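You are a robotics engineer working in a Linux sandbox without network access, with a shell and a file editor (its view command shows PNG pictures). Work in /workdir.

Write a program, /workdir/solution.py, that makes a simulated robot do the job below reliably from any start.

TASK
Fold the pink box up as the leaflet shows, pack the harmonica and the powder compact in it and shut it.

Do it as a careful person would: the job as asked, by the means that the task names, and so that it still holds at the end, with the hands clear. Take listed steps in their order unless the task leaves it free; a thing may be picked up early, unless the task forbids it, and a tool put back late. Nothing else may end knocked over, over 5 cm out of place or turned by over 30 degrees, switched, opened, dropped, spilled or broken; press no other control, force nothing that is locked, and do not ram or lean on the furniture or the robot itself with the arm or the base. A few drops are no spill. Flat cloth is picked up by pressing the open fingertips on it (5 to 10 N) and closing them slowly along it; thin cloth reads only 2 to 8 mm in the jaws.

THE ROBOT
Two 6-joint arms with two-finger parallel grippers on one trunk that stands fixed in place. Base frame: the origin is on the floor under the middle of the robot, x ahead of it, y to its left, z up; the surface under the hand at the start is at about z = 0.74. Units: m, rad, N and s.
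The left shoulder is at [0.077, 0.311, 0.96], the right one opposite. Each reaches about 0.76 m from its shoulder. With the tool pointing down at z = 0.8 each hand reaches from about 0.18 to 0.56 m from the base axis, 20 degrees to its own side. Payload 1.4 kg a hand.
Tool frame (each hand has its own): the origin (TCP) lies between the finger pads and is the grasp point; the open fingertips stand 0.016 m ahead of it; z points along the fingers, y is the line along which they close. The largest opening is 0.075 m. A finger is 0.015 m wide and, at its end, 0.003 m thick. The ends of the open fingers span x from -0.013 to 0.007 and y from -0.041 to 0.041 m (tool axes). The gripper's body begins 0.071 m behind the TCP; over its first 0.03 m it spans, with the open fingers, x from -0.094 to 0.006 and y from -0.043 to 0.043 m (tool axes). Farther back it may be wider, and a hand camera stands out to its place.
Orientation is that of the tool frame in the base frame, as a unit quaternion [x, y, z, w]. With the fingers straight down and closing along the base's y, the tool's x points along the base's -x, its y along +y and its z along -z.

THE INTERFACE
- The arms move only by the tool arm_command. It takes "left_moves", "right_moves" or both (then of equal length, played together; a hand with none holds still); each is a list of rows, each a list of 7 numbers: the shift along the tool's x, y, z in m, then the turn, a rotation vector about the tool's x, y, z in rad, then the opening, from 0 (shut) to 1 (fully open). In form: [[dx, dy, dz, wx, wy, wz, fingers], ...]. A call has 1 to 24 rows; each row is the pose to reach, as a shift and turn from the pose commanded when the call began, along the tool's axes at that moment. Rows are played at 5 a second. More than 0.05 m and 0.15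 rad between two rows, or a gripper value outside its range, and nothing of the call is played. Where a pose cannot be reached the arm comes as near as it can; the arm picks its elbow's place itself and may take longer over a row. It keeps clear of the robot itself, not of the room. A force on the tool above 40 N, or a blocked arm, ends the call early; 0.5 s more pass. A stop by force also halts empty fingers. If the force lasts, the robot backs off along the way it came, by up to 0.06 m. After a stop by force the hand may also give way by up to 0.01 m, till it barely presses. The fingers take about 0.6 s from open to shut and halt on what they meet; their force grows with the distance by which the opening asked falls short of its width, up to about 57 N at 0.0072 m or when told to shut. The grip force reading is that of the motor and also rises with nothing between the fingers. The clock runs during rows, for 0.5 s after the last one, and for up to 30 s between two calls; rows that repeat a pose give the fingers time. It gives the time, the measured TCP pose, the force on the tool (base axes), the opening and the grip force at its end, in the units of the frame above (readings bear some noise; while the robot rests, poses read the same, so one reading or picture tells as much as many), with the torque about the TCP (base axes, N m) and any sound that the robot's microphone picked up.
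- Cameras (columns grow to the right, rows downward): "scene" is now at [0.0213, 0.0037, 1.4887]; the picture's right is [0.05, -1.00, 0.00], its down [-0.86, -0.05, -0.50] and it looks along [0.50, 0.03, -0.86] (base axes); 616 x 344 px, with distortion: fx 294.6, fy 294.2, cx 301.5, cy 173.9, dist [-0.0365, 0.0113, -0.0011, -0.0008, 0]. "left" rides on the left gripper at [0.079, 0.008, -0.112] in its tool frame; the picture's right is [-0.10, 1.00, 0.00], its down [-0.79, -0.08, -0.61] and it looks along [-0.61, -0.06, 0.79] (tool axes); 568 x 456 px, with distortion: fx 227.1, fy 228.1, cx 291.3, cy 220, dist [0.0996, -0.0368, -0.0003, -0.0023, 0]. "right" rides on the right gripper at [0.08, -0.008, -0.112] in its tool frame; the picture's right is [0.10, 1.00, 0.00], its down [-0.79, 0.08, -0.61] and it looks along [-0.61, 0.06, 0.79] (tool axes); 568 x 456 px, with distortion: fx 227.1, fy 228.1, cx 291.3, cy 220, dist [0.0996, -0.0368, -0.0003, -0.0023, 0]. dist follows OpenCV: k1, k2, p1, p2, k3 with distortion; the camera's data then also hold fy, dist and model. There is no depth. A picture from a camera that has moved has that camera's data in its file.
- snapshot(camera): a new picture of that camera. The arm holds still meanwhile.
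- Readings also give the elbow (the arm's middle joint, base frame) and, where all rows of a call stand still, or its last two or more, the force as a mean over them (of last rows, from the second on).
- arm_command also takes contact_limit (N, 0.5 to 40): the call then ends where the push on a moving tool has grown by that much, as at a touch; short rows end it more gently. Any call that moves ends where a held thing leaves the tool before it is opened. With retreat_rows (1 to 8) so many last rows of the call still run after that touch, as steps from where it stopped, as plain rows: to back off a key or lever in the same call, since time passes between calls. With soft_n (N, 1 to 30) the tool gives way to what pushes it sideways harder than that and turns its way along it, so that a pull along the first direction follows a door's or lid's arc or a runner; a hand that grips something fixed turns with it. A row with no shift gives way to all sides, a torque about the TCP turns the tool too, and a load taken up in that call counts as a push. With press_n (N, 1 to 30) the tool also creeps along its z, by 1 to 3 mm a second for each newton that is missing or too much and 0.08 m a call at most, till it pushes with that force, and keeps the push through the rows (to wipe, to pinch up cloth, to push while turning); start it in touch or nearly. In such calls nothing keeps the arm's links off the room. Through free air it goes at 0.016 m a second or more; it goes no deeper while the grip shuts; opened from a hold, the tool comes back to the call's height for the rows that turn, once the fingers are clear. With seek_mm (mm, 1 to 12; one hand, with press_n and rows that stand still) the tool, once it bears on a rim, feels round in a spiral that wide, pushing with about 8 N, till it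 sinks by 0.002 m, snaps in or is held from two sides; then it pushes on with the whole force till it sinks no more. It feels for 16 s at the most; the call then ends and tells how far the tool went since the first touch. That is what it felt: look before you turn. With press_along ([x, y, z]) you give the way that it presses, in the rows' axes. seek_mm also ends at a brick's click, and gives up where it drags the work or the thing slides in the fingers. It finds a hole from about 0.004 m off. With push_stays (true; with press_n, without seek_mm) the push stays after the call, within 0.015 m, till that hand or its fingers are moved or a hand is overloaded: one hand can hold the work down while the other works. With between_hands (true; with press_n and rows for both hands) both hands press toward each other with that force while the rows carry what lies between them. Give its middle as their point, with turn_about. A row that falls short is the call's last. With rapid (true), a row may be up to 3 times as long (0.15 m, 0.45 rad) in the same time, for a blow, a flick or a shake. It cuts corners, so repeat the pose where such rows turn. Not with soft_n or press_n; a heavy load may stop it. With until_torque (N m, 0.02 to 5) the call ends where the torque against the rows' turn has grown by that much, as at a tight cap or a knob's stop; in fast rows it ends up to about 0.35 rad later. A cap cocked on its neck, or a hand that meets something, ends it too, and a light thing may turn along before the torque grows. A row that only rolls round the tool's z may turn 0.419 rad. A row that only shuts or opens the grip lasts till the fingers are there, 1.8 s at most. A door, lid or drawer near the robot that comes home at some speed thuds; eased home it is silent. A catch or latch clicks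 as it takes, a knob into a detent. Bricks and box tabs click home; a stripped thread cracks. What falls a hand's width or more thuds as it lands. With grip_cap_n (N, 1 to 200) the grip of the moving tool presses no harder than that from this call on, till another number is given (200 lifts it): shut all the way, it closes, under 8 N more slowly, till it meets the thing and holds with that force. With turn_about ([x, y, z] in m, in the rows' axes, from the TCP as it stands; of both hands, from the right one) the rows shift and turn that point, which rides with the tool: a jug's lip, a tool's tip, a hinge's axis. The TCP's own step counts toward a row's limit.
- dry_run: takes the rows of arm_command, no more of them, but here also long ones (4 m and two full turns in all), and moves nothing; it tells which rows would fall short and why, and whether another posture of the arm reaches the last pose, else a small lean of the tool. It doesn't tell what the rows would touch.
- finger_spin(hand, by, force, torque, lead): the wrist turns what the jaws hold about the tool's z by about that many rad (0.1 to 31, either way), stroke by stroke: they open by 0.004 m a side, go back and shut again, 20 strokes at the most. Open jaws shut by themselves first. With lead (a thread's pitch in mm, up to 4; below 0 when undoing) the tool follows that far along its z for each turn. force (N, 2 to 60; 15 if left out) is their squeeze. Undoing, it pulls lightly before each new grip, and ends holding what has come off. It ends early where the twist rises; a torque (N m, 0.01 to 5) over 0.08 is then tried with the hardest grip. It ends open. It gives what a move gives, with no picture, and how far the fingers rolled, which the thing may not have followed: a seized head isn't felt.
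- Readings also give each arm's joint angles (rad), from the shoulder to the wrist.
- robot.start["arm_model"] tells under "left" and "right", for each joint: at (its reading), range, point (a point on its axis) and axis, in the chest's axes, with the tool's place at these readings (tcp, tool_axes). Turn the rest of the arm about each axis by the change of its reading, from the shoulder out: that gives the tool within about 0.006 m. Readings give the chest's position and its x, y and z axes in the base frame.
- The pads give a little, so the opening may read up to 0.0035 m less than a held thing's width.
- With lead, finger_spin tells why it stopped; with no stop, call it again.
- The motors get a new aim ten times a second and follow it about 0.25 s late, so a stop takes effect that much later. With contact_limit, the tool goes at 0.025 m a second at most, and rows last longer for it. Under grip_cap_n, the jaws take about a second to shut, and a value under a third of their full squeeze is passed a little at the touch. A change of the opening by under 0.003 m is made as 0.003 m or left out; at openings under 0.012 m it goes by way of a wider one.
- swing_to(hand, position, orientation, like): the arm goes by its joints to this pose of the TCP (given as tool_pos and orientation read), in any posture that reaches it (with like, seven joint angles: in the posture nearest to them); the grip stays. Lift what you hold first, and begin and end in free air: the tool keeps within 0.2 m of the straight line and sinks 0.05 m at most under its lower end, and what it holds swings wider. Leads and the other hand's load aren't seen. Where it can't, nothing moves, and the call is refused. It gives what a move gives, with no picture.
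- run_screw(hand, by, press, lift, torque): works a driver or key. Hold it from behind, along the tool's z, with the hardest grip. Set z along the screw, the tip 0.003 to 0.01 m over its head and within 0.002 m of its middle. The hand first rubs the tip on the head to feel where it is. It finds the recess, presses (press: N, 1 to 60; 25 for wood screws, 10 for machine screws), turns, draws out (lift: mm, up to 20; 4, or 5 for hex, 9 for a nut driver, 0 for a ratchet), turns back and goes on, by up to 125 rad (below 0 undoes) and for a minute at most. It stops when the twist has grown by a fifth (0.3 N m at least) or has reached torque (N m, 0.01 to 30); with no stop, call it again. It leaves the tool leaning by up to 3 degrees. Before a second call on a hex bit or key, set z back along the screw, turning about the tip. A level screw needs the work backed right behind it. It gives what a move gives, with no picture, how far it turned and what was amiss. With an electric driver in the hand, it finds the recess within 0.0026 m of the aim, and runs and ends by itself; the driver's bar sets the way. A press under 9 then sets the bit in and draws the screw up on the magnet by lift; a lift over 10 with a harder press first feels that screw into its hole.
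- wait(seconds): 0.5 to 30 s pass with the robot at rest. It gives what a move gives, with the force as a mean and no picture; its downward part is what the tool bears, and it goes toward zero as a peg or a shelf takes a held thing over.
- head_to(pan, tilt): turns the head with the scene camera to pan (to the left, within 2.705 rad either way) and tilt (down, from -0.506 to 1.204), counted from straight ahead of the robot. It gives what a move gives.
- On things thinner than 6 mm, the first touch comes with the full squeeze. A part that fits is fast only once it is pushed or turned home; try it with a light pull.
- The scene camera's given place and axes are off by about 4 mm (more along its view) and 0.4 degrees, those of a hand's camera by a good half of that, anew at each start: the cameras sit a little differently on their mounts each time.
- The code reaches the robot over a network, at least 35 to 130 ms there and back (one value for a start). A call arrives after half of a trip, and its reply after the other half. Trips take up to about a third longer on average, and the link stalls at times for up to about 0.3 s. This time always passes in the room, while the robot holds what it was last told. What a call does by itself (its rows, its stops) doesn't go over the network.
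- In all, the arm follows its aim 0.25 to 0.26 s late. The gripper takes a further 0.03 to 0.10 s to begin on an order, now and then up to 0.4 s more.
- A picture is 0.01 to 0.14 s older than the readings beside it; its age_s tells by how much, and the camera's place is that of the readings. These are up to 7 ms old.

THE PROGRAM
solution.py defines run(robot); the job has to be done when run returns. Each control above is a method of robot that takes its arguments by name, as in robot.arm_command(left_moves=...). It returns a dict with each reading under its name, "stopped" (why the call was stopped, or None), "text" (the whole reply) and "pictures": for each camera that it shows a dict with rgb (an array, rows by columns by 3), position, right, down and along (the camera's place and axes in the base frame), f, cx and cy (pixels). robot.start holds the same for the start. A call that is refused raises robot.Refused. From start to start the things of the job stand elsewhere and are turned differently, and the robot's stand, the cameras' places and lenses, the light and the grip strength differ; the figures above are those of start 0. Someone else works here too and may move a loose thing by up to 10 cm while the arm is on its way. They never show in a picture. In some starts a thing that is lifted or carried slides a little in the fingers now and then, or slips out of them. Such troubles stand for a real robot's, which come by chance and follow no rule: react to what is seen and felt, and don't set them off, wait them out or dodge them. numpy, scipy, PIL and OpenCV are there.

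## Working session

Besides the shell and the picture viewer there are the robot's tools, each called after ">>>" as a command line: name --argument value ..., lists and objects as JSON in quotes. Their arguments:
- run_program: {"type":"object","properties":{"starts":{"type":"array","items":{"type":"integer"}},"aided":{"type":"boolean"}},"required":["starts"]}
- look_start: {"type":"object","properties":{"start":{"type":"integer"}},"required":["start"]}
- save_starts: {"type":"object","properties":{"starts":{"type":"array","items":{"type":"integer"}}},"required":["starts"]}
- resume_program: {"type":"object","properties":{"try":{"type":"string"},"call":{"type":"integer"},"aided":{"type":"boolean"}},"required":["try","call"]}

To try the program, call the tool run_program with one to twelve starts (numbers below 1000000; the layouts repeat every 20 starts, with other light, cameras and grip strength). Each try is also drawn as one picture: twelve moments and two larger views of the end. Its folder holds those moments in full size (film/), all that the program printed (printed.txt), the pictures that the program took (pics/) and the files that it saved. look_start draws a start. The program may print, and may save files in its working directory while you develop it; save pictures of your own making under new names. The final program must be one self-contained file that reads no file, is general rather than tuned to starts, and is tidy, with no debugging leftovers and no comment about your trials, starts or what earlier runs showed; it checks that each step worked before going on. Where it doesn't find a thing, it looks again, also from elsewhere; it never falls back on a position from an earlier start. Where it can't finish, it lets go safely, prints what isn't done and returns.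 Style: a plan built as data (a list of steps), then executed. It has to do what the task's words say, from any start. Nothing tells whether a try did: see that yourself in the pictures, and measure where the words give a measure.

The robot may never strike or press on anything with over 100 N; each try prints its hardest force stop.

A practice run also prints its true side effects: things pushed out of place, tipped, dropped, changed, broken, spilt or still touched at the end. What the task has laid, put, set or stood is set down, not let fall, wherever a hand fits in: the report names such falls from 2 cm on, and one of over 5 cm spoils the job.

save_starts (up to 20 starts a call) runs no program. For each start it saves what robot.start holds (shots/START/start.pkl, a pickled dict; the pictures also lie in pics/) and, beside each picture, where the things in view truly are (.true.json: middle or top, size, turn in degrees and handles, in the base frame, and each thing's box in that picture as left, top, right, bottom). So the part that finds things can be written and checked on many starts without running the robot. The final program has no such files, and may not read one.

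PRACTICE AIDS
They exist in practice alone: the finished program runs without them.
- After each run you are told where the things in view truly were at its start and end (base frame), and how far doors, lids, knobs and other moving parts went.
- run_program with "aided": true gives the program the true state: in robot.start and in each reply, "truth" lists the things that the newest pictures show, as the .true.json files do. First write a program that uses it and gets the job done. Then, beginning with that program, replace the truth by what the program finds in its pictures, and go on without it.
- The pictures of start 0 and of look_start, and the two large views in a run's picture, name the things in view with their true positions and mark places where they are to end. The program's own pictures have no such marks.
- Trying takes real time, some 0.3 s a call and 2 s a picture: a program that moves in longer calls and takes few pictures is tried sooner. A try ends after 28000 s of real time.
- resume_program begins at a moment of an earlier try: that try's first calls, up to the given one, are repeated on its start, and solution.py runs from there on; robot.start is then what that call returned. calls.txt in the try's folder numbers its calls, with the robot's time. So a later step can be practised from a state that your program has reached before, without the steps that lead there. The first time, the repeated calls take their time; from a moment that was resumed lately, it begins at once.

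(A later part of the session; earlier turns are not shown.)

```bash
cd /workdir && cat src/b_box.py src/h_fold.py
```

```text
# ---------------------------------------------------------------- the box
# Box axes, in mm: u across the box, v from the front wall to the lid, w up.

CARD = 3.0


def mirrored(half):
    return half + [(-u, v) for u, v in reversed(half)]


def rect(u0, u1, v0, v1):
    return [(u0, v0), (u1, v0), (u1, v1), (u0, v1)]


def build_panels():
    """name -> (parent, a point on the crease, direction away from it, convex pieces)."""
    panels = {
        "base": (None, (0, 0), (0, 0), [rect(-81.5, 81.5, -76.5, 76.8)]),
        "front": ("base", (0, -76.5), (0, -1), [rect(-82.7, 82.7, -135.5, -76.5)]),
        "rim": ("front", (0, -135.5), (0, -1), [rect(-79, 79, -142.5, -135.5)]),
        "inner": ("rim", (0, -142.5), (0, -1), [mirrored([(76, -200), (79, -142.5)]),
                                                rect(28, 61, -203, -199), rect(-61, -28, -203, -199)]),
        "back": ("base", (0, 76.8), (0, 1), [rect(-81, 81, 76.8, 136.5)]),
        "lid": ("back", (0, 136.5), (0, 1), [rect(-77, 77, 136.5, 279)]),
        "flap": ("lid", (0, 279), (0, 1), [mirrored([(72.5, 279), (60.5, 330)])]),
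    }
    for s, tag in ((1, "+"), (-1, "-")):
        def flip(points):
            return [[(s * u, v) for u, v in points]]
        panels["side" + tag] = ("base", (s * 81.5, 0), (s, 0), flip(rect(81.5, 140.4, -72.8, 75)))
        panels["front ear" + tag] = ("side" + tag, (s * 110, -72.8), (0, -1), flip(
            [(84.3, -72.8), (138.5, -72.8), (138.5, -112), (128, -132.8), (84.3, -132.8)]))
        panels["back ear" + tag] = ("side" + tag, (s * 110, 75), (0, 1), flip(
            [(84.3, 75), (138.5, 75), (138.5, 113.5), (128, 134.3), (84.3, 134.3)]))
        panels["wing" + tag] = ("lid", (s * 77, 210), (s, 0), flip(
            [(77, 143.5), (87, 145.3), (96, 151), (104, 159.5), (112, 170), (128, 200.5), (128, 253), (77, 272.5)]))
    return panels


PANELS = build_panels()
CREASES = [name for name in PANELS if name != "base"]
# Dark gaps in the flat card, each with the creases that must lie flat for it to show.
GAPS = [gap for s, tag in ((1, "+"), (-1, "-")) for gap in (
    (rect(s * 26, s * 62.5, -71.7, -66.8), ()),
    (rect(s * 82.5, s * 84.5, -132.8, -73), ("side" + tag, "front")),
    (rect(s * 81, s * 84.3, 75, 134.3), ("side" + tag, "back")))]


def panel_poses(angles):
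    """name -> (R, t) that take a point of the flat blank to the folded box, in box axes."""
    poses = {"base": (np.eye(3), np.zeros(3))}
    for name in CREASES:
        parent, (u, v), (du, dv), _ = PANELS[name]
        hinge = np.array([u, v, CARD / 2])
        fold = turn((dv, -du, 0), np.radians(angles[name]))
        R, t = poses[parent]
        poses[name] = (R @ fold, t + R @ (hinge - fold @ hinge))
    return poses


def edge_samples(step=5.0):
    """Points along all panel edges with their tangents, panel numbers and gap numbers."""
    rows = []
    outlines = [(k, -1, piece, (0, CARD)) for k, name in enumerate(PANELS) for piece in PANELS[name][3]]
    outlines += [(0, g, gap, (CARD,)) for g, (gap, _) in enumerate(GAPS)]
    for panel, gap, points, levels in outlines:
        points = np.array(points, float)
        for a, b in zip(points, np.roll(points, -1, 0)):
            n = int(np.linalg.norm(b - a) / step + 0.2)
            rows += [(*(a + (b - a) * (i + 0.5) / n), w, *unit(b - a), 0, panel, gap)
                     for i in range(n) for w in levels]
    rows = np.array(rows)
    return rows[:, :3], rows[:, 3:6], rows[:, 6].astype(int), rows[:, 7].astype(int)


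EDGE_POINT, EDGE_TANGENT, EDGE_PANEL, EDGE_GAP = edge_samples()


# ---------------------------------------------------------------- folding

FINGER = 3.0
BITE = 13.0


def crease_keeps(bend):
    """The angle to which a crease springs back from its sharpest bend."""
    return max(0.0, 0.57 * (bend - 12.5))


def touch_down(job, hand, pose, above=12):
    """Lowers a hand gently onto its place and then builds up the pose's push."""
    job.hands.move(hand, pose.shifted(above * UP), mm=14)
    job.hands.learn_trim(hand)
    job.hands.move(hand, pose.shifted(-UP), pose, mm=4)


def carried(pose, shift, twist):
    """A pose that goes along as the box is shifted and turned."""
    return pose.but(at=turn(UP, twist) @ pose.at + shift, axes=turn(UP, twist) @ pose.axes)


ON_INNER_WALL = Pose((-10, -170, CARD), frame(leaning(V, 24), V), 0)
ON_FRONT_WALL = ON_INNER_WALL.but(at=(-10, -124, CARD))
ON_LID = Pose((35, 255, CARD), frame(-UP, V), 0)


DRAG_GRIPS = {"left": ON_LID.but(at=(25, 165, CARD)), "right": ON_FRONT_WALL.but(at=(-40, -120, CARD))}


def drag_once(job):
    """Slides the blank with each hand's fingertips pressed on one of its ends, the harder the farther that end goes."""
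    hands = job.hands
    for hand, grip in DRAG_GRIPS.items():
        hands.travel(hand, grip.shifted(80 * UP))
    job.check("scene")
    shift, twist = way_to(job, job.work_place)
    ways = {hand: carried(grip, shift, twist).at - grip.at for hand, grip in DRAG_GRIPS.items()}
    lengths = {hand: np.linalg.norm(way) + 1 for hand, way in ways.items()}
    longest, pushes = max(lengths.values()), {}
    for hand, grip in DRAG_GRIPS.items():
        press = 2 + 11 * lengths[hand] / longest
        touch_down(job, hand, grip.but(push=-press * UP))
        pushes[hand] = press * (0.5 * ways[hand] / lengths[hand] - UP)
    count = 1 + int(longest / 24)
    for share in np.minimum(np.arange(1, count + 5) / count, 1):
        goals = {hand: carried(grip, share * shift, share * twist).but(push=pushes[hand]) for hand, grip in DRAG_GRIPS.items()}
        hands.move_both(goals, {hand: length / count / 4.5 for hand, length in lengths.items()})
        lags = {hand: (goal.at - hands.pose(hand).at) * (1, 1, 0) for hand, goal in goals.items()}
        if share == 1 and max(map(np.linalg.norm, lags.values())) < 5:
            break
        pushes = {hand: pushes[hand] + 0.1 * lags[hand] for hand in HANDS}
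    for lift in (0, 60):
        hands.move_both({hand: hands.pose(hand).shifted(lift * UP) for hand in HANDS}, dict.fromkeys(HANDS, 20))
    job.belief.reset(PART["box"], job.work_place, (0.01, 0.01, 0.06))
    if not job.look("scene", 10):
        find_box(job)


def drag(job, mm):
    """Slides the blank to its work place, unless it lies within so many mm of it."""
    for _ in range(4):
        if not is_at(job, job.work_place, mm, 0.007 * mm):
            drag_once(job)
    if not is_at(job, job.work_place, 18, 0.12):
        raise Trouble("the box does not slide to where it can be worked on")


class Crease:
    """The crease of a panel whose parent lies flat, as a hand that closes its jaws along `jaws` works it."""

    def __init__(self, name, along, jaws):
        (u, v), (du, dv) = PANELS[name][1:3]
        self.name, self.out, self.jaws = name, np.array([du, dv, 0.0]), np.array(jaws, float)
        self.hinge = np.array([u, along, CARD / 2] if du else [along, v, CARD / 2])
        self.width = max(np.dot(corner - self.hinge[:2], (du, dv)) for corner in PANELS[name][3][0])
        self.outer = np.sign(np.dot(self.jaws, self.out))

    def axes(self, tilt):
        return frame(leaning(self.out, tilt), self.jaws)

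    def on_outside(self, angle, radius):
        """A point on the panel's outer face when it stands at this angle."""
        return self.hinge + radius * leaning(self.out, 90 + angle) + CARD / 2 * leaning(self.out, angle)

    def hover(self, angle=0):
        """Open jaws over the panel, from where the hand's camera sees it."""
        return self.astride(-3, WIDE, 12).shifted((45 + 0.6 * angle) * UP)

    def astride(self, tilt, gap, inset, press=0.0):
        """The inner fingertip presses on the card, so far inside the crease."""
        return Pose(self.hinge - inset * self.out + CARD / 2 * UP, self.axes(tilt), gap,
                    (0, -self.outer * (gap / 2 + FINGER), TIP), -press * UP)

    def by_edge(self, angle, press=0.0, gap=None):
        """The panel's edge lies a little way up the outer pad; the inner fingertip lies on its face."""
        slant = np.radians(min(angle, 90))
        if gap is None:
            gap = min(WIDE, BITE / np.tan(slant) + CARD / np.sin(slant))
        return Pose(self.on_outside(angle, self.width), self.axes(max(angle - 90, 0)), gap,
                    (0, self.outer * gap / 2, TIP - BITE), -press * UP)

    def on_face(self, angle, tilt, gap, press):
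        """The outer fingertip presses on the outer face of a panel that is bent over."""
        return Pose(self.on_outside(angle, self.width - BITE), self.axes(tilt), gap,
                    (0, self.outer * gap / 2, TIP), press * leaning(-self.out, 0.5 * (180 - angle)))


# The push (N) that pins the card while the jaws close, which drags at the hand and adds to its load.
LIGHT_PIN = 22


def pry_up(job, hand, crease, tilt=23, press=27):
    """Pins the card with one fingertip, grips the lying panel's edge with the other pad and tilts the hand.

    Each stroke starts from what the crease kept of the last. True once two have held."""
    hands, gap, level, strokes = job.hands, 67.5, -3, 0
    inset = gap + FINGER - crease.width
    tilted = crease.astride(tilt, gap - 6, inset - 3, press)
    for _ in range(5):
        gripping = crease.astride(level, gap, inset, LIGHT_PIN).but(gap=gap - 9)
        touch_down(job, hand, crease.astride(level, WIDE, inset, LIGHT_PIN))
        hands.move(hand, gripping, rest=3, grip_cap_n=18)
        if hands.reading[hand + "_grip_force"] < 3 and not strokes:
            hands.move(hand, crease.astride(level, WIDE, inset), crease.astride(level, WIDE, inset).shifted(12 * UP))
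            level = max(level - 2.5, -8)
            continue
        hands.move(hand, gripping.but(push=tilted.push), tilted.but(gap=gap - 20), degrees=6)
        strokes += hands.reading[hand + "_grip_force"] > 3
        hands.move(hand, tilted.but(gap=WIDE, push=-12 * UP), rest=1)
        hands.move(hand, crease.astride(tilt, WIDE, inset), crease.astride(tilt / 2, WIDE, inset).shifted(12 * UP))
        if strokes == 2:
            break
    hands.move(hand, crease.hover(), grip_cap_n=200)
    job.expect(crease.name, 7 * strokes, 3)
    return strokes == 2


def pinch_up(job, hand, crease, top):
    """Shuts the jaws on a raised panel, which stands it up, and bends it on to `top`. True if they hold it."""
    angle = job.angle(crease.name)
    touch_down(job, hand, crease.by_edge(angle, gap=WIDE).shifted(8 * crease.out), above=25)
    poses = [crease.by_edge(a, 6) for a in (angle, 30, 40, 50, 65, 90, top) if a >= angle]
    job.hands.move(hand, *[pose.but(gap=max(pose.gap - 5, 0)) for pose in poses], mm=6, degrees=5, rest=1)
    return job.hands.gap(hand) > 0.8


# How a bent panel is pressed down: its angle, the hand's tilt, the jaws' gap and the push.
PRESS_SIDE = ((136, 44, 0, 19.5), (141, 42, 14, 22), (149, 20, 26, 24.5), (157, 4, 28, 26))
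PRESS_WING = ((130, 38, 0, 8), (139, 34, 14, 9), (156, 16, 26, 10), (176, 2, 28, 18))
PRESS_FLAP = ((134, 40, 0, 4), (134, 36, 14, 3))


def press_flat(job, hand, crease, pressing):
    """Bends a raised panel over, presses it down and lets it rise again slowly. False if the jaws missed it."""
    if not pinch_up(job, hand, crease, pressing[0][0] - 4):
        job.hands.move(hand, job.hands.pose(hand).but(gap=WIDE), crease.hover(90))
        return False
    bend = pressing[-1][0]
    kept = crease_keeps(bend) + 5
    for row in pressing:
        job.hands.move(hand, crease.on_face(*row), mm=6, degrees=4, rest=1)
    last = crease.on_face(kept - 16, 0, 28, 0)
    job.hands.move(hand, *[crease.on_face(a, 0, 28, 0) for a in np.linspace(bend - 12, kept - 16, 5)], mm=10)
    job.hands.move(hand, last.shifted(35 * UP), crease.hover(kept))
    job.expect(crease.name, kept)
    for name in CREASES:
        if PANELS[name][0] == crease.name:
            job.expect(name, -17)
    return True


def fold_lying(job, hand, crease, pressing):
    """Folds a panel that lies on the table: pries it up, then presses it flat so that it stays upright."""
    job.hands.travel(hand, crease.hover(100))
    for _ in range(4):
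        job.hands.move(hand, crease.hover(job.angle(crease.name)))
        job.check(hand)
        if job.angle(crease.name) < 24:
            pried = pry_up(job, hand, crease)
            job.check(hand)
            if not pried and job.angle(crease.name) < 14:
                continue
        if press_flat(job, hand, crease, pressing):
            job.check(hand)
            if job.shows(crease.name, 10):
                return
        job.expect(crease.name, 18, 8)
    raise Trouble(f"the {crease.name} panel does not stay up")


def lift_edge(job, hand, crease):
    """Pries the inner wall up a little, so that a finger gets under its edge."""
    job.hands.travel(hand, crease.hover().shifted(70 * UP))
    job.hands.move(hand, crease.hover())
    job.check(hand)
    if not pry_up(job, hand, crease, 38, 22):
        raise Trouble("the inner wall does not come off the table")
    job.expect(crease.name, 20, 5)


def on_panel(angles, name, spot, pointing, face, gap=0.0, press=0.0):
    """Fingertips at a spot of a panel, pointing along it, with the tool's y out of its inner (1) or outer (-1) face."""
    R, t = panel_poses(angles)[name]
    return Pose(R @ (*spot, CARD / 2) + t, R @ frame((*pointing, 0), face * UP), gap, push=-press * UP)


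def back_off(pose, mm):
    return pose.shifted(-mm * pose.axes[:, 2])


def pin(job, hand, pose, press):
    """Holds the card down on the table with the shut fingertips."""
    job.hands.travel(hand, pose.shifted(110 * UP))
    touch_down(job, hand, pose.but(push=-press * UP))


def fold_ear(job, hand, name, face, slant):
    """Pinches an ear from above and twists it well past its place."""
    side, (u, v), (_, dv), _ = PANELS[name]
    s, stands, splay, top = np.sign(u), job.angle(side), job.angle(name), 163

    def grip(ear, wall=88, gap=0.0):
        return on_panel({**job.belief.angles(), side: wall, name: ear}, name, (s * 123, v + dv * 38), (-s, dv * slant), face, gap)

    def around(ear):
        return grip(ear, gap=45).but(at=grip(ear, stands).at)

    job.hands.travel(hand, around(splay / 2).shifted(85 * UP))
    job.hands.move(hand, around(splay / 2).shifted(40 * UP))
    job.check(hand)
    job.hands.move(hand, around(splay / 2), mm=14)
    job.hands.move(hand, grip(0), mm=4, rest=1)
    job.hands.move(hand, *[grip(ear) for ear in np.linspace(0, top, 7)[1:]], rest=1)
    held = job.hands.gap(hand) > 0.8
    kept = crease_keeps(top)
    job.hands.move(hand, grip(110), grip(kept), around(kept), around(kept).shifted(85 * UP), mm=14)
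    if not held:
        raise Trouble(f"the {name} slipped from the jaws")
    job.expect(name, kept)
    job.check(hand)


def flatten_ear(job, hand, name):
    """Sweeps a back ear round with one finger and squeezes it against its side wall, so that it stays square."""
    side, (u, v), _, _ = PANELS[name]
    s, height = np.sign(u), 36
    root = s * (81.5 + height / np.tan(np.radians(job.angle(side))))

    def finger(inward, behind, gap, push=(0, 0)):
        axes = frame(leaning(-V, 14) + 0.008 * max(4 - inward, 0) * s * U, U)
        return Pose((root - s * inward, v + behind, height), axes, gap, (0, -s * gap / 2, TIP), (-s * push[0], push[1], push[1]))

    job.hands.travel(hand, finger(-32, 44, 0).shifted(90 * UP))
    job.hands.move(hand, finger(-32, 44, 0).shifted(45 * UP))
    job.check(hand)
    job.hands.move(hand, finger(-32, 44, 0), finger(-8, 44, 0), finger(10, 42, 0, (1.7, -1)), finger(32, 30, 0, (0.5, -2)),
                   finger(34, 26, 66, (0, -2.3)), finger(33, 0, 62, (0, -2.5)), finger(25, -26, 52, (0, -1.5)), mm=10)
    shut = finger(0, -28, 0).but(at=(s * 80, v - 28, height))
    job.hands.move(hand, shut, mm=4, rest=2)
    held = job.hands.gap(hand) > 4
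    job.hands.move(hand, finger(16, -28, 18), finger(38, -12, 41), finger(40, 12, 48), finger(40, 12, 60).shifted(40 * UP),
                   finger(40, -40, 60).shifted(40 * UP), finger(40, -40, 60), mm=12)
    job.hands.move(hand, finger(50, -40, 44, (2, 0)), mm=4, rest=1)
    job.hands.move(hand, finger(40, -40, 66), finger(40, -40, 66).shifted(70 * UP), mm=12)
    if not held:
        raise Trouble(f"the {name} slipped from the finger")
    job.expect(name, crease_keeps(175))
    job.expect(side, 87)
    job.check(hand)


def side_grip(job, wall, gap=0.0, press=0.0):
    return on_panel({**job.belief.angles(), "side+": wall}, "side+", (122, 30), (-1, -0.85), -1, gap, press)


def hold_side(job, hand):
    """Pinches the far side wall, as it leans, and presses the box onto the table."""
    around = side_grip(job, 87, 70)
    job.hands.travel(hand, around.shifted(90 * UP))
    job.hands.move(hand, around.shifted(40 * UP))
    job.check(hand)
    job.hands.move(hand, around, mm=14)
    job.hands.move(hand, side_grip(job, 87), rest=2)
    if job.hands.gap(hand) < 0.8:
        raise Trouble("the jaws missed the side wall")
    job.hands.move(hand, side_grip(job, 90.5, 0, 16))


def let_go(job, hand):
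    """Takes a hand's push off, opens jaws that hold card, lifts the hand clear and parks it."""
    pose = job.hands.pose(hand)
    holding = job.hands.gap(hand) > pose.gap + 0.8
    rise = max(125 - pose.at[2], 40 * holding) * UP
    if rise[2] > 10:
        free = pose.but(gap=job.hands.gap(hand) + 32) if holding else pose
        job.hands.move(hand, pose, free, rest=1)
        job.hands.move(hand, free.shifted(0.6 * rise), free.shifted(rise + 30 * SIDE[hand] * V), grip_cap_n=200)
    job.hands.park(hand)


# Where the front wall is worked, across the box; nearer to the robot while the gripper's body is low over the table.
ALONG_FRONT, ALONG_FRONT_LOW = -38, -51


def raise_front(job, hand):
    """Pinches the pried inner wall and carries the front wall up by it, with little bend between the two."""
    def grip(front, bend, gap=0.0):
        angles = {**job.belief.angles(), "front": front, "rim": 0.15 * bend, "inner": 0.85 * bend}
        return on_panel(angles, "inner", (ALONG_FRONT_LOW, -200 + BITE), (0, 1), 1, gap)

    def under_edge(front, bend, gap):
        pose = grip(front, bend)
        return Pose(back_off(pose, BITE).at, slanted, gap, (0, -gap / 2 - CARD / 2, TIP - BITE - 2))

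    slanted = frame(leaning(V, 42), V)
    outside = Pose((ALONG_FRONT_LOW, -210, 2), frame(leaning(V, 28), V), 48, (0, -24, TIP))
    beneath = Pose((ALONG_FRONT_LOW, -191, 2), slanted, 40, (0, -20, TIP))
    job.hands.travel(hand, outside.shifted(110 * UP))
    job.hands.move(hand, outside.shifted(50 * UP))
    job.check(hand)
    touch_down(job, hand, outside)
    job.hands.move(hand, beneath, under_edge(1, 24, 30), under_edge(5, 32, 12), grip(10, 38), mm=6, rest=1)
    job.hands.move(hand, *[grip(front, 40 - 0.25 * front) for front in (24, 38, 52, 66, 78)], mm=10, rest=1)
    held = job.hands.gap(hand) > 0.8
    job.hands.move(hand, grip(60, 20), grip(40, 20), grip(40, 20, 36), back_off(grip(40, 20, 36), 35), mm=12)
    if not held:
        raise Trouble("the jaws missed the inner wall")


def on_inner_wall(front, rim, inner, reach, tilt, gap, ahead, down):
    """The leading fingertip on the inner wall's outer face, `reach` beyond its crease, pushing ahead and down."""
    R, t = panel_poses({**dict.fromkeys(CREASES, 0), "front": front, "rim": rim, "inner": inner})["inner"]
    return Pose(R @ (ALONG_FRONT, -142.5 - reach, 0) + t, frame(leaning(V, tilt), V), gap,
                (0, gap / 2 + FINGER / 2, TIP), ahead * V - down * UP)


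# The inner wall is pushed close to its crease, so that the narrow rim bends first.
UPRIGHT = [(50, 3, 26, 16, 45, 50, 1.5, 0), (65, 3, 29, 15, 45, 50, 2, 0), (80, 4, 32, 15, 45, 44, 2.5, 0.5)]
ROLL_OVER = [(90, 8, 40, 15, 48, 36, 6, 4), (90, 22, 45, 15, 48, 30, 6.5, 7.5), (90, 48, 45, 16, 36, 25, 4.5, 9),
             (90, 72, 45, 18, 24, 23, 3, 9), (90, 90, 47, 23, 10, 23, 2, 7)]
ROLL_DOWN = [(90, 90, 56, 32, 2, 26, 2, 5), (90, 90, 62, 45, 0, 30, 2, 4), (90, 90, 65, 54, 0, 32, 2, 2)]


def roll_in(job, hand):
    """Pushes the front wall upright, rolls the inner wall in over the ears and squeezes it home."""
    def push(rows):
        for row in rows:
            job.hands.move(hand, on_inner_wall(*row), mm=8)

    start = on_inner_wall(34, 2, 22, 16, 45, 50, 0, 0).shifted((ALONG_FRONT_LOW - ALONG_FRONT) * U)
    job.hands.move(hand, start.shifted((0, -57, 52)), start.shifted((0, -35, 12)), start.shifted((0, -8, 0)), mm=14)
    push(UPRIGHT)
    for name, angle, sigma in zip(("front", "rim", "inner"), UPRIGHT[-1], (8, 2, 6)):
        job.expect(name, angle, sigma)
    job.check(hand)
    push(ROLL_OVER)
    job.hands.move(OTHER[hand], side_grip(job, 88.7, 0, 16))
    push(ROLL_DOWN)
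    job.hands.move(hand, astride_front(8), astride_front(0), mm=4, rest=2)
    for name, angle in (("front", 90), ("rim", 88), ("inner", 92)):
        job.expect(name, angle, 0.5)


def astride_front(gap, height=11):
    """The jaws about the double wall, leant so that the other hand has room on the rim."""
    return Pose((ALONG_FRONT, -73, height), frame(leaning(U, 25), V), gap)


def holds_front(job, hand):
    return 6 < job.hands.gap(hand) < 12


def clasp_front(job, hand):
    """Shuts a double wall that has sprung open: one finger stands the front wall up, the other sweeps the inner in."""
    def outside(v, height, tilt, gap, ahead=0.0):
        return Pose((ALONG_FRONT, v, height), frame(leaning(V, tilt), V), gap, (0, -gap / 2, TIP), ahead * V)

    job.hands.travel(hand, outside(-150, 130, 45, 66))
    job.hands.move(hand, outside(-150, 30, 45, 66))
    job.hands.move(hand, outside(-110, 30, 45, 66), outside(-80, 40, 45, 66, 2.5), outside(-79, 38, 20, 52, 2.5),
                   outside(-79, 24, 5, 42, 2.5), outside(-79, 14, 0, 36, 2), mm=8)
    job.hands.move(hand, astride_front(8), astride_front(0), mm=4, rest=2)


ON_RIM = Pose((62, -71, 63), frame(-0.33 * U - 0.55 * V - UP, U + 0.5 * V), 0)


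def seat_tabs(job, hand):
    """The other hand presses on the rim while the jaws ease off the double wall, till both tabs have clicked home."""
    hands, helper = job.hands, OTHER[hand]
    if not holds_front(job, hand):
        clasp_front(job, hand)
    if not holds_front(job, hand):
        raise Trouble("the inner wall does not lie against the front wall")
    job.hold = None
    let_go(job, helper)
    hands.travel(helper, ON_RIM.shifted((0, 70, 80)))
    hands.move(helper, ON_RIM.shifted((0, 15, 30)))
    job.check(helper)
    grip = hands.pose(hand)
    touch_down(job, helper, ON_RIM.but(push=-8 * UP))
    for press in (20, 24, 26, 26, 26):
        if hands.clicks < 2:
            hands.move(hand, grip, rest=2)
            hands.move(helper, ON_RIM.but(push=-press * UP), rest=1)
            hands.move(hand, grip.but(gap=10), grip.but(gap=10), grip.but(gap=16), rest=1)
    hands.move(helper, ON_RIM, ON_RIM.shifted(15 * UP), ON_RIM.shifted((0, 70, 80)))
    hands.park(helper)
    hands.move(hand, grip.but(gap=40), grip.but(gap=44).shifted(80 * UP))
    if not hands.clicks:
        raise Trouble("the tabs do not click home")
```

View /workdir/v/leaf.png

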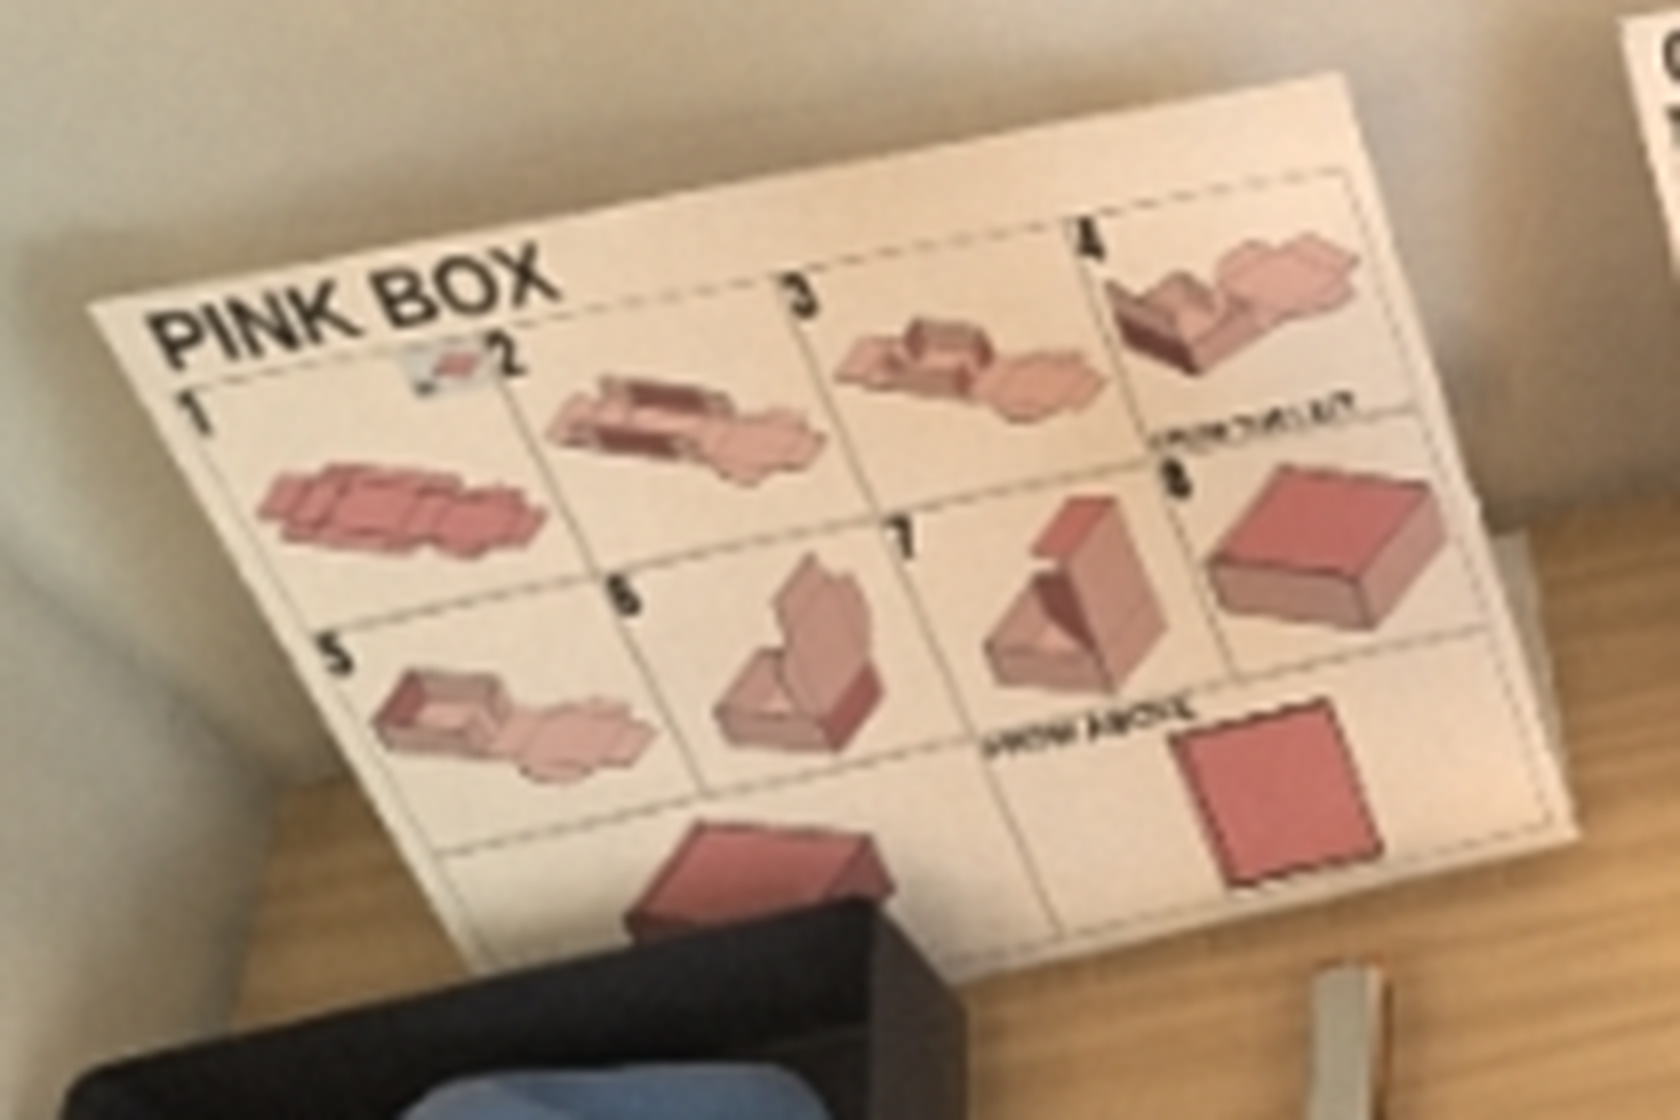

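```bash
cd /workdir && cat src/f_hands.py src/g_job.py
```

```text
# ---------------------------------------------------------------- moving the hands

WIDE = 75.0
TIP = 16.0
# A hand that is commanded farther ahead of its place than this (m) is taken for blocked.
LONGEST_LEAD = 0.1
# How far a hand may fall short of a pose, in mm; a degree counts as 1.7 mm.
WORST_MISS = 30
# An elbow that is straighter than this (rad) has to swing far and fast for a small move of the hand.
BENT_ELBOW = 0.7
STAND_FRONT, STAND_TOP = 0.17, 0.88


class Trouble(Exception):
    """A step did not work."""


@dataclass(frozen=True)
class Pose:
    """Where a hand is to be, in box axes and mm: its `point` (tool axes) is at `at` and pushes with `push` (N)."""
    at: tuple
    axes: np.ndarray
    gap: float = WIDE
    point: tuple = (0, 0, TIP)
    push: tuple = (0, 0, 0)

    def but(self, **changes):
        return replace(self, **changes)

    def shifted(self, shift):
        return self.but(at=np.add(self.at, shift), push=(0, 0, 0))

    def toward(self, other, share):
        def mix(a, b):
            return np.multiply(a, 1 - share) + np.multiply(b, share)
        return Pose(mix(self.at, other.at), self.axes @ from_rotvec(share * to_rotvec(self.axes.T @ other.axes)),
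                    mix(self.gap, other.gap), mix(self.point, other.point), mix(self.push, other.push))


def read_pose(reading, hand):
    return Rotation.from_quat(reading[hand + "_orientation"]).as_matrix(), np.array(reading[hand + "_tool_pos"])


def relative_row(origin, command):
    (R, place), (axes, at, gap) = origin, command
    return [*map(float, R.T @ (at - place)), *map(float, to_rotvec(R.T @ axes)), gap / WIDE]


def is_slight(report):
    """Whether a call ended for no more than something that slid off the fingers or a row that fell just short."""
    short = re.search(r"short by ([\d.]+) m and ([\d.]+) rad", report)
    return float(short[1]) < 0.005 and float(short[2]) < 0.15 if short else "left the tool" in report


class Hands:
    """Drives the arms, making up for their flaws, their softness and their joints' friction.

    The robot counts rows from the pose last commanded, which is kept as a hand's `aim`."""

    def __init__(self, robot, belief):
        self.robot, self.belief, self.arms = robot, belief, belief.arms
        self.reading, self.clicks = robot.start, 0
        self.aim = {hand: read_pose(self.reading, hand) for hand in HANDS}
        self.goal, self.load, self.way, self.trim = {}, {}, {}, {}
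        self.opening = {hand: min(WIDE, self.gap(hand)) for hand in HANDS}
        self.parking = {hand: arm.solve_afresh(np.diag([-1.0, 1, -1]), np.array([0.3, SIDE[hand] * 0.36, 0.99]))[0]
                        for hand, arm in self.arms.items()}
        for hand in HANDS:
            self.give_up_goal(hand)

    def call(self, control, **arguments):
        """Calls one of the robot's controls and counts the clicks that were heard meanwhile."""
        reply = getattr(self.robot, control)(**arguments)
        self.clicks += "".join(re.findall("heard:.*", reply["text"])).count("click")
        return reply

    def give_up_goal(self, hand):
        self.goal[hand] = self.joints(hand)
        self.load[hand], self.way[hand], self.trim[hand] = np.zeros((3, 6))

    def joints(self, hand):
        return np.array(self.reading[hand + "_joint angles"])[JOINTS]

    def gap(self, hand):
        return self.reading[hand + "_finger_gap"] * 1000

    def pose(self, hand, point=(0, 0, TIP), q=None):
        """The pose that a hand has, or has at the joint readings q."""
        R, place = self.arms[hand].pose(self.joints(hand) if q is None else q, self.belief.flaw(hand))
        B, centre = self.belief.box()
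        return Pose(B.T @ ((place - centre) * 1000 + R @ point), B.T @ R, self.opening[hand], point)

    def solve(self, hand, pose, seed=None):
        """Joint readings for a pose, the joint torques of its push, and the miss in mm."""
        B, centre = self.belief.box()
        R, arm, flaw = B @ pose.axes, self.arms[hand], self.belief.flaw(hand)
        lever = R @ pose.point / 1000
        place = centre + B @ pose.at / 1000 - lever
        q, miss = arm.solve_afresh(R, place, flaw) if seed is None else arm.solve(R, place, seed, flaw)
        force = B @ pose.push
        return q, arm.chain(q)[2].T @ np.r_[force, np.cross(lever, force)], miss * 1000

    def outward(self, hand, pose):
        """The level direction from an arm's foot to a pose."""
        B, centre = self.belief.box()
        return unit((pose.at + B.T @ (centre - self.arms[hand].points[0]) * 1000) * (1, 1, 0))

    def strain(self, hand, pose):
        """How far (mm) a hand falls short of a pose that lies a little farther out, and how near its joints' ends are."""
        q, _, miss = self.solve(hand, pose.shifted(10 * self.outward(hand, pose)))
        return miss + 20 * max(0.2 - np.minimum(q - self.arms[hand].low, self.arms[hand].high - q).min(), 0)

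    def raised(self, hand, pose, mm):
        """A pose so much higher, drawn in toward the arm's foot as far as it takes to keep the elbow bent."""
        poses = [pose.shifted(mm * UP - slope * max(mm - 24, 0) * self.outward(hand, pose)) for slope in (0, 0.15, 0.3, 0.45)]
        return next((higher for higher in poses if self.solve(hand, higher)[0][2] > BENT_ELBOW), poses[-1])

    def command(self, hand):
        """The pose to command so that a hand reaches its goal and pushes with its load; it keeps off the stand."""
        arm, goal = self.arms[hand], self.goal[hand]
        lead = self.load[hand] / STIFFNESS + FRICTION_LAG * self.way[hand] + self.trim[hand]
        lead = lead * LONGEST_LEAD / max(np.linalg.norm(arm.pose(goal + lead)[1] - arm.pose(goal)[1]), LONGEST_LEAD)
        axes, place = arm.pose(np.clip(goal + lead, arm.low + 0.01, arm.high - 0.01))
        half = self.opening[hand] / 2 + 25
        corners = [(x, side * y, z) for x, y, z in ((0, half, -51), (-90, half, -51), (-8, 43, -70), (98, 0, -122)) for side in (-1, 1)]
        corners = place + np.array(corners) @ axes.T / 1000
        place[0] += STAND_FRONT - corners[corners[:, 2] < STAND_TOP, 0].min(initial=STAND_FRONT)
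        return axes, place, self.opening[hand]

    def play(self, paths, **options):
        """Runs, for one hand or both, a path of (joint readings, joint torques, opening in mm)."""
        queue = [{} for _ in max(paths.values(), key=len)]
        for hand, path in paths.items():
            for commands, (q, load, gap) in zip(queue, path + path[-1:] * len(queue)):
                self.way[hand] = np.clip(self.way[hand] + (q - self.goal[hand]) / 0.002, -1, 1)
                self.goal[hand], self.load[hand], self.opening[hand] = q, load, float(np.clip(gap, 0, WIDE))
                commands[hand] = self.command(hand)
        self.send(queue, **options)

    def next_rows(self, queue):
        """Takes as much from a queue of commands as one call holds, cut into rows that are short enough."""
        last, rows = self.aim, []
        while queue and len(rows) < 24:
            ways = {hand: (to_rotvec(last[hand][0].T @ axes), at - last[hand][1], gap)
                    for hand, (axes, at, gap) in queue[0].items()}
            count = 1 + int(max(max(np.linalg.norm(twist) / 0.143, np.linalg.norm(shift) / 0.047)
                                for twist, shift, _ in ways.values()))
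            last = {hand: (last[hand][0] @ from_rotvec(twist / count), last[hand][1] + shift / count, gap)
                    for hand, (twist, shift, gap) in ways.items()}
            rows.append(last)
            if count == 1:
                queue.pop(0)
        return rows

    def send(self, queue, **options):
        """Commands a queue of {hand: (axes, place, opening)}. A stop makes both arms aim at where they are."""
        breaks = 0
        while queue:
            rows, before = self.next_rows(queue), self.reading
            moving = list(rows[0])
            self.reading = self.call("arm_command", **options, **{
                hand + "_moves": [relative_row(self.aim[hand], row[hand]) for row in rows] for hand in moving})
            self.aim.update({hand: rows[-1][hand][:2] for hand in moving})
            report = self.reading["stopped"] or "".join(re.findall("out of reach.*", self.reading["text"]))
            if not report:
                continue
            halted, breaks = HANDS if self.reading["stopped"] else moving, breaks + 1
            for hand in halted:
                self.aim[hand] = read_pose(before, hand)
                if hand in moving or np.linalg.norm(read_pose(self.reading, hand)[1] - self.aim[hand][1]) > 0.006:
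                    self.aim_afresh(hand)
            if breaks > 3 or not is_slight(report):
                for hand in halted:
                    self.give_up_goal(hand)
                raise Trouble(f"the {moving[0]} arm's move ended early: {report}")
            for hand in halted:
                if hand not in moving and self.load[hand].any():
                    self.send([{hand: self.command(hand)}])
            row = re.search(r"row (\d+)", report)
            queue = rows[min(int(row[1]) if row else 0, len(rows) - 1):] + queue

    def aim_afresh(self, hand):
        """Commands outright the pose that a hand has, as a stop leaves its aim unknown."""
        self.aim[hand] = read_pose(self.reading, hand)
        with suppress(self.robot.Refused):
            self.reading = self.call("swing_to", hand=hand, position=self.reading[hand + "_tool_pos"],
                                     orientation=self.reading[hand + "_orientation"],
                                     like=self.reading[hand + "_joint angles"])

    def reach(self, hand, pose, seed=None):
        q, load, miss = self.solve(hand, pose, seed)
        if miss > WORST_MISS:
            raise Trouble(f"a pose is out of the {hand} arm's reach")
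        return q, load

    def path(self, hand, poses, mm, degrees):
        """Straight from pose to pose, by at most so many mm and degrees a row."""
        q, load, path = self.goal[hand], self.load[hand], []
        last = self.pose(hand, poses[0].point, q).but(push=poses[0].push)
        for pose in poses:
            count = 1 + int(max(np.linalg.norm(np.subtract(pose.at, last.at)) / mm, abs(pose.gap - last.gap) / 20,
                                np.degrees(np.linalg.norm(to_rotvec(last.axes.T @ pose.axes))) / degrees,
                                abs(self.solve(hand, pose.but(at=last.at, axes=last.axes), q)[1] - load).max() / 2))
            before, first = load, not path
            for share in np.arange(1, count + 1) / count:
                between = last.toward(pose, share)
                q, load = self.reach(hand, between, q)
                load = before + (load - before) * share if first else load
                path.append((q, load, between.gap))
            last = pose
        return path

    def move(self, hand, *poses, mm=25, degrees=7, rest=0, **options):
        """Goes through the poses and rests for so many rows."""
        path = self.path(hand, poses, mm, degrees)
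        self.play({hand: path + path[-1:] * rest}, **options)

    def move_both(self, poses, mm):
        self.play({hand: self.path(hand, [pose], mm[hand], 7) for hand, pose in poses.items()})

    def swing(self, hand, q, gap):
        """Goes by the joints, through free air."""
        count = 2 + int(abs(q - self.goal[hand]).max() / 0.11)
        self.trim[hand] = self.trim[hand] / 2
        self.play({hand: [(step, np.zeros(6), gap) for step in np.linspace(self.goal[hand], q, count + 1)[1:]]})

    def travel(self, hand, pose):
        self.swing(hand, self.reach(hand, pose)[0], pose.gap)

    def learn_trim(self, hand):
        """After a slow move through free air, lets the next moves make up for what this one missed."""
        self.trim[hand] = self.trim[hand] + 0.5 * np.clip(self.goal[hand] - self.joints(hand), -0.01, 0.01)

    def park(self, hand):
        if abs(self.parking[hand] - self.goal[hand]).max() > 0.05:
            self.swing(hand, self.parking[hand], self.opening[hand])

# ---------------------------------------------------------------- looking

U, V = np.eye(3)[:2]
# Poses from which a left hand looks at the flat blank: its shift from the blank's middle (m),
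# its lean away from the arm's foot and to its left, and its roll (degrees).
SURVEY = [((0.0, 0.09, 0.14), 0, 0, 0), ((0.07, 0.02, 0.07), 35, 0, 55), ((-0.03, 0.03, 0.07), 0, -30, 50),
          ((0.0, 0.0, 0.05), 0, 0, -10), ((0.03, 0.10, 0.07), 10, 25, -40), ((0.0, 0.06, 0.06), -5, -15, -70)]


def leaning(direction, degrees):
    """Points down, leant by so many degrees toward a level direction."""
    return np.sin(np.radians(degrees)) * unit(direction) - np.cos(np.radians(degrees)) * UP


class Job:
    """The robot, what it believes, and its ways to look."""

    def __init__(self, robot):
        self.robot = robot
        self.belief = Belief(robot.start)
        self.hands = Hands(robot, self.belief)
        self.hold = self.work_place = self.sight = self.taken = self.unsettled = None

    def snap(self, camera):
        """Takes a picture. The last sight is kept as (camera, view, the arm's joint readings)."""
        view = View(self.hands.call("snapshot", camera=camera)["pictures"][camera])
        self.sight = (camera, view, None if camera == "scene" else self.hands.joints(camera))
        return view

    def viewpoint(self):
        return self.belief.camera(*self.sight, self.belief.mean)

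    def look(self, camera, widest=10):
        """Updates the belief from a new picture. False if the picture does not fit it."""
        self.snap(camera)
        return self.belief.see(*self.sight, widest)

    def check(self, camera):
        """Looks at a box that may have slid a little; from the head, if a hand's camera makes nothing of it."""
        self.belief.loosen(PART["box"], (0.008, 0.008, 0.05))
        if not (self.look(camera, 16) or self.look("scene", 10)):
            raise Trouble("the box is not where it was")

    def expect(self, name, angle, sigma=3):
        self.belief.reset(FOLD[name], angle, sigma)

    def measure(self, name):
        """Takes from the last picture how far a crease is folded that may stand at any angle."""
        self.expect(name, self.belief.likeliest_fold(*self.sight, name), 8)

    def shows(self, name, rival):
        """Whether the last picture bears out the believed fold of a crease, as against a rival angle."""
        return self.belief.evidence(*self.sight, name, rival) > -0.2

    def angle(self, name):
        return self.belief.mean[FOLD[name]]

    def on_table(self, at, axes, **more):
        """A hand's pose from a place (m) and axes in the base frame."""
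        B, centre = self.belief.box()
        return Pose(B.T @ (at - centre) * 1000, B.T @ axes, **more)


def way_to(job, goal):
    """The shift (box axes, mm) and the turn (rad) that take the box to (x, y, yaw)."""
    B, centre = job.belief.box()
    return B.T @ (np.r_[goal[:2], TABLE] - centre) * 1000, (goal[2] - job.belief.mean[2] + np.pi) % (2 * np.pi) - np.pi


def is_at(job, goal, mm=7, radians=0.06):
    shift, twist = way_to(job, goal)
    return np.linalg.norm(shift) < mm and abs(twist) < radians


def head_views(job):
    """Pictures of the table from the head, turned anew for each, with the arms out of the way."""
    for hand in HANDS:
        job.hands.park(hand)
    for pan, tilt in ((0, 1.1), (0.35, 1.0), (-0.35, 1.0)):
        if not np.allclose(job.hands.reading["head pan, tilt"], (pan, tilt), atol=0.02):
            job.hands.reading = job.hands.call("head_to", pan=pan, tilt=tilt)
        yield job.snap("scene")


def find_box(job):
    if not any(job.belief.search_box(view) and job.belief.see(*job.sight, 6, 0.3) for view in head_views(job)):
        raise Trouble("the box is not to be seen")


def calibrate(job, hand):
    """Learns an arm's flaws and its camera's mount by looking at the flat blank from several sides."""
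    side, views, good = SIDE[hand], [], 0
    before = job.belief.mean.copy(), job.belief.cov.copy()
    for shift, out, across, roll in SURVEY:
        at = np.r_[np.clip(job.belief.box()[1][:2], (0.33, -0.03), (0.37, 0.03)), TABLE] + np.multiply(shift, (1, side, 1))
        ahead = unit((at - job.belief.arms[hand].points[0]) * (1, 1, 0))
        left = np.cross(UP, ahead)
        z = np.tan(np.radians(out)) * ahead + side * np.tan(np.radians(across)) * left - UP
        axes = frame(z, left) @ turn(UP, side * np.radians(roll))
        job.hands.travel(hand, job.on_table(at, axes))
        good += job.look(hand, 32 if good < 2 else 16)
        views.append(job.sight[1])
    job.belief.see_fingertips(hand, views)
    job.hands.park(hand)
    learnt = job.belief.mean.copy(), job.belief.cov.copy()
    job.belief.loosen(PART["box"], FIRST_SIGMA[PART["box"]])
    still = job.look("scene", 10) and is_at(job, learnt[0][PART["box"]], 4, 0.02)
    job.belief.mean, job.belief.cov = learnt if still and good >= 4 else before
    if not still or good < 4:
        raise Trouble(f"the {hand} camera does not see the blank lie still")
```

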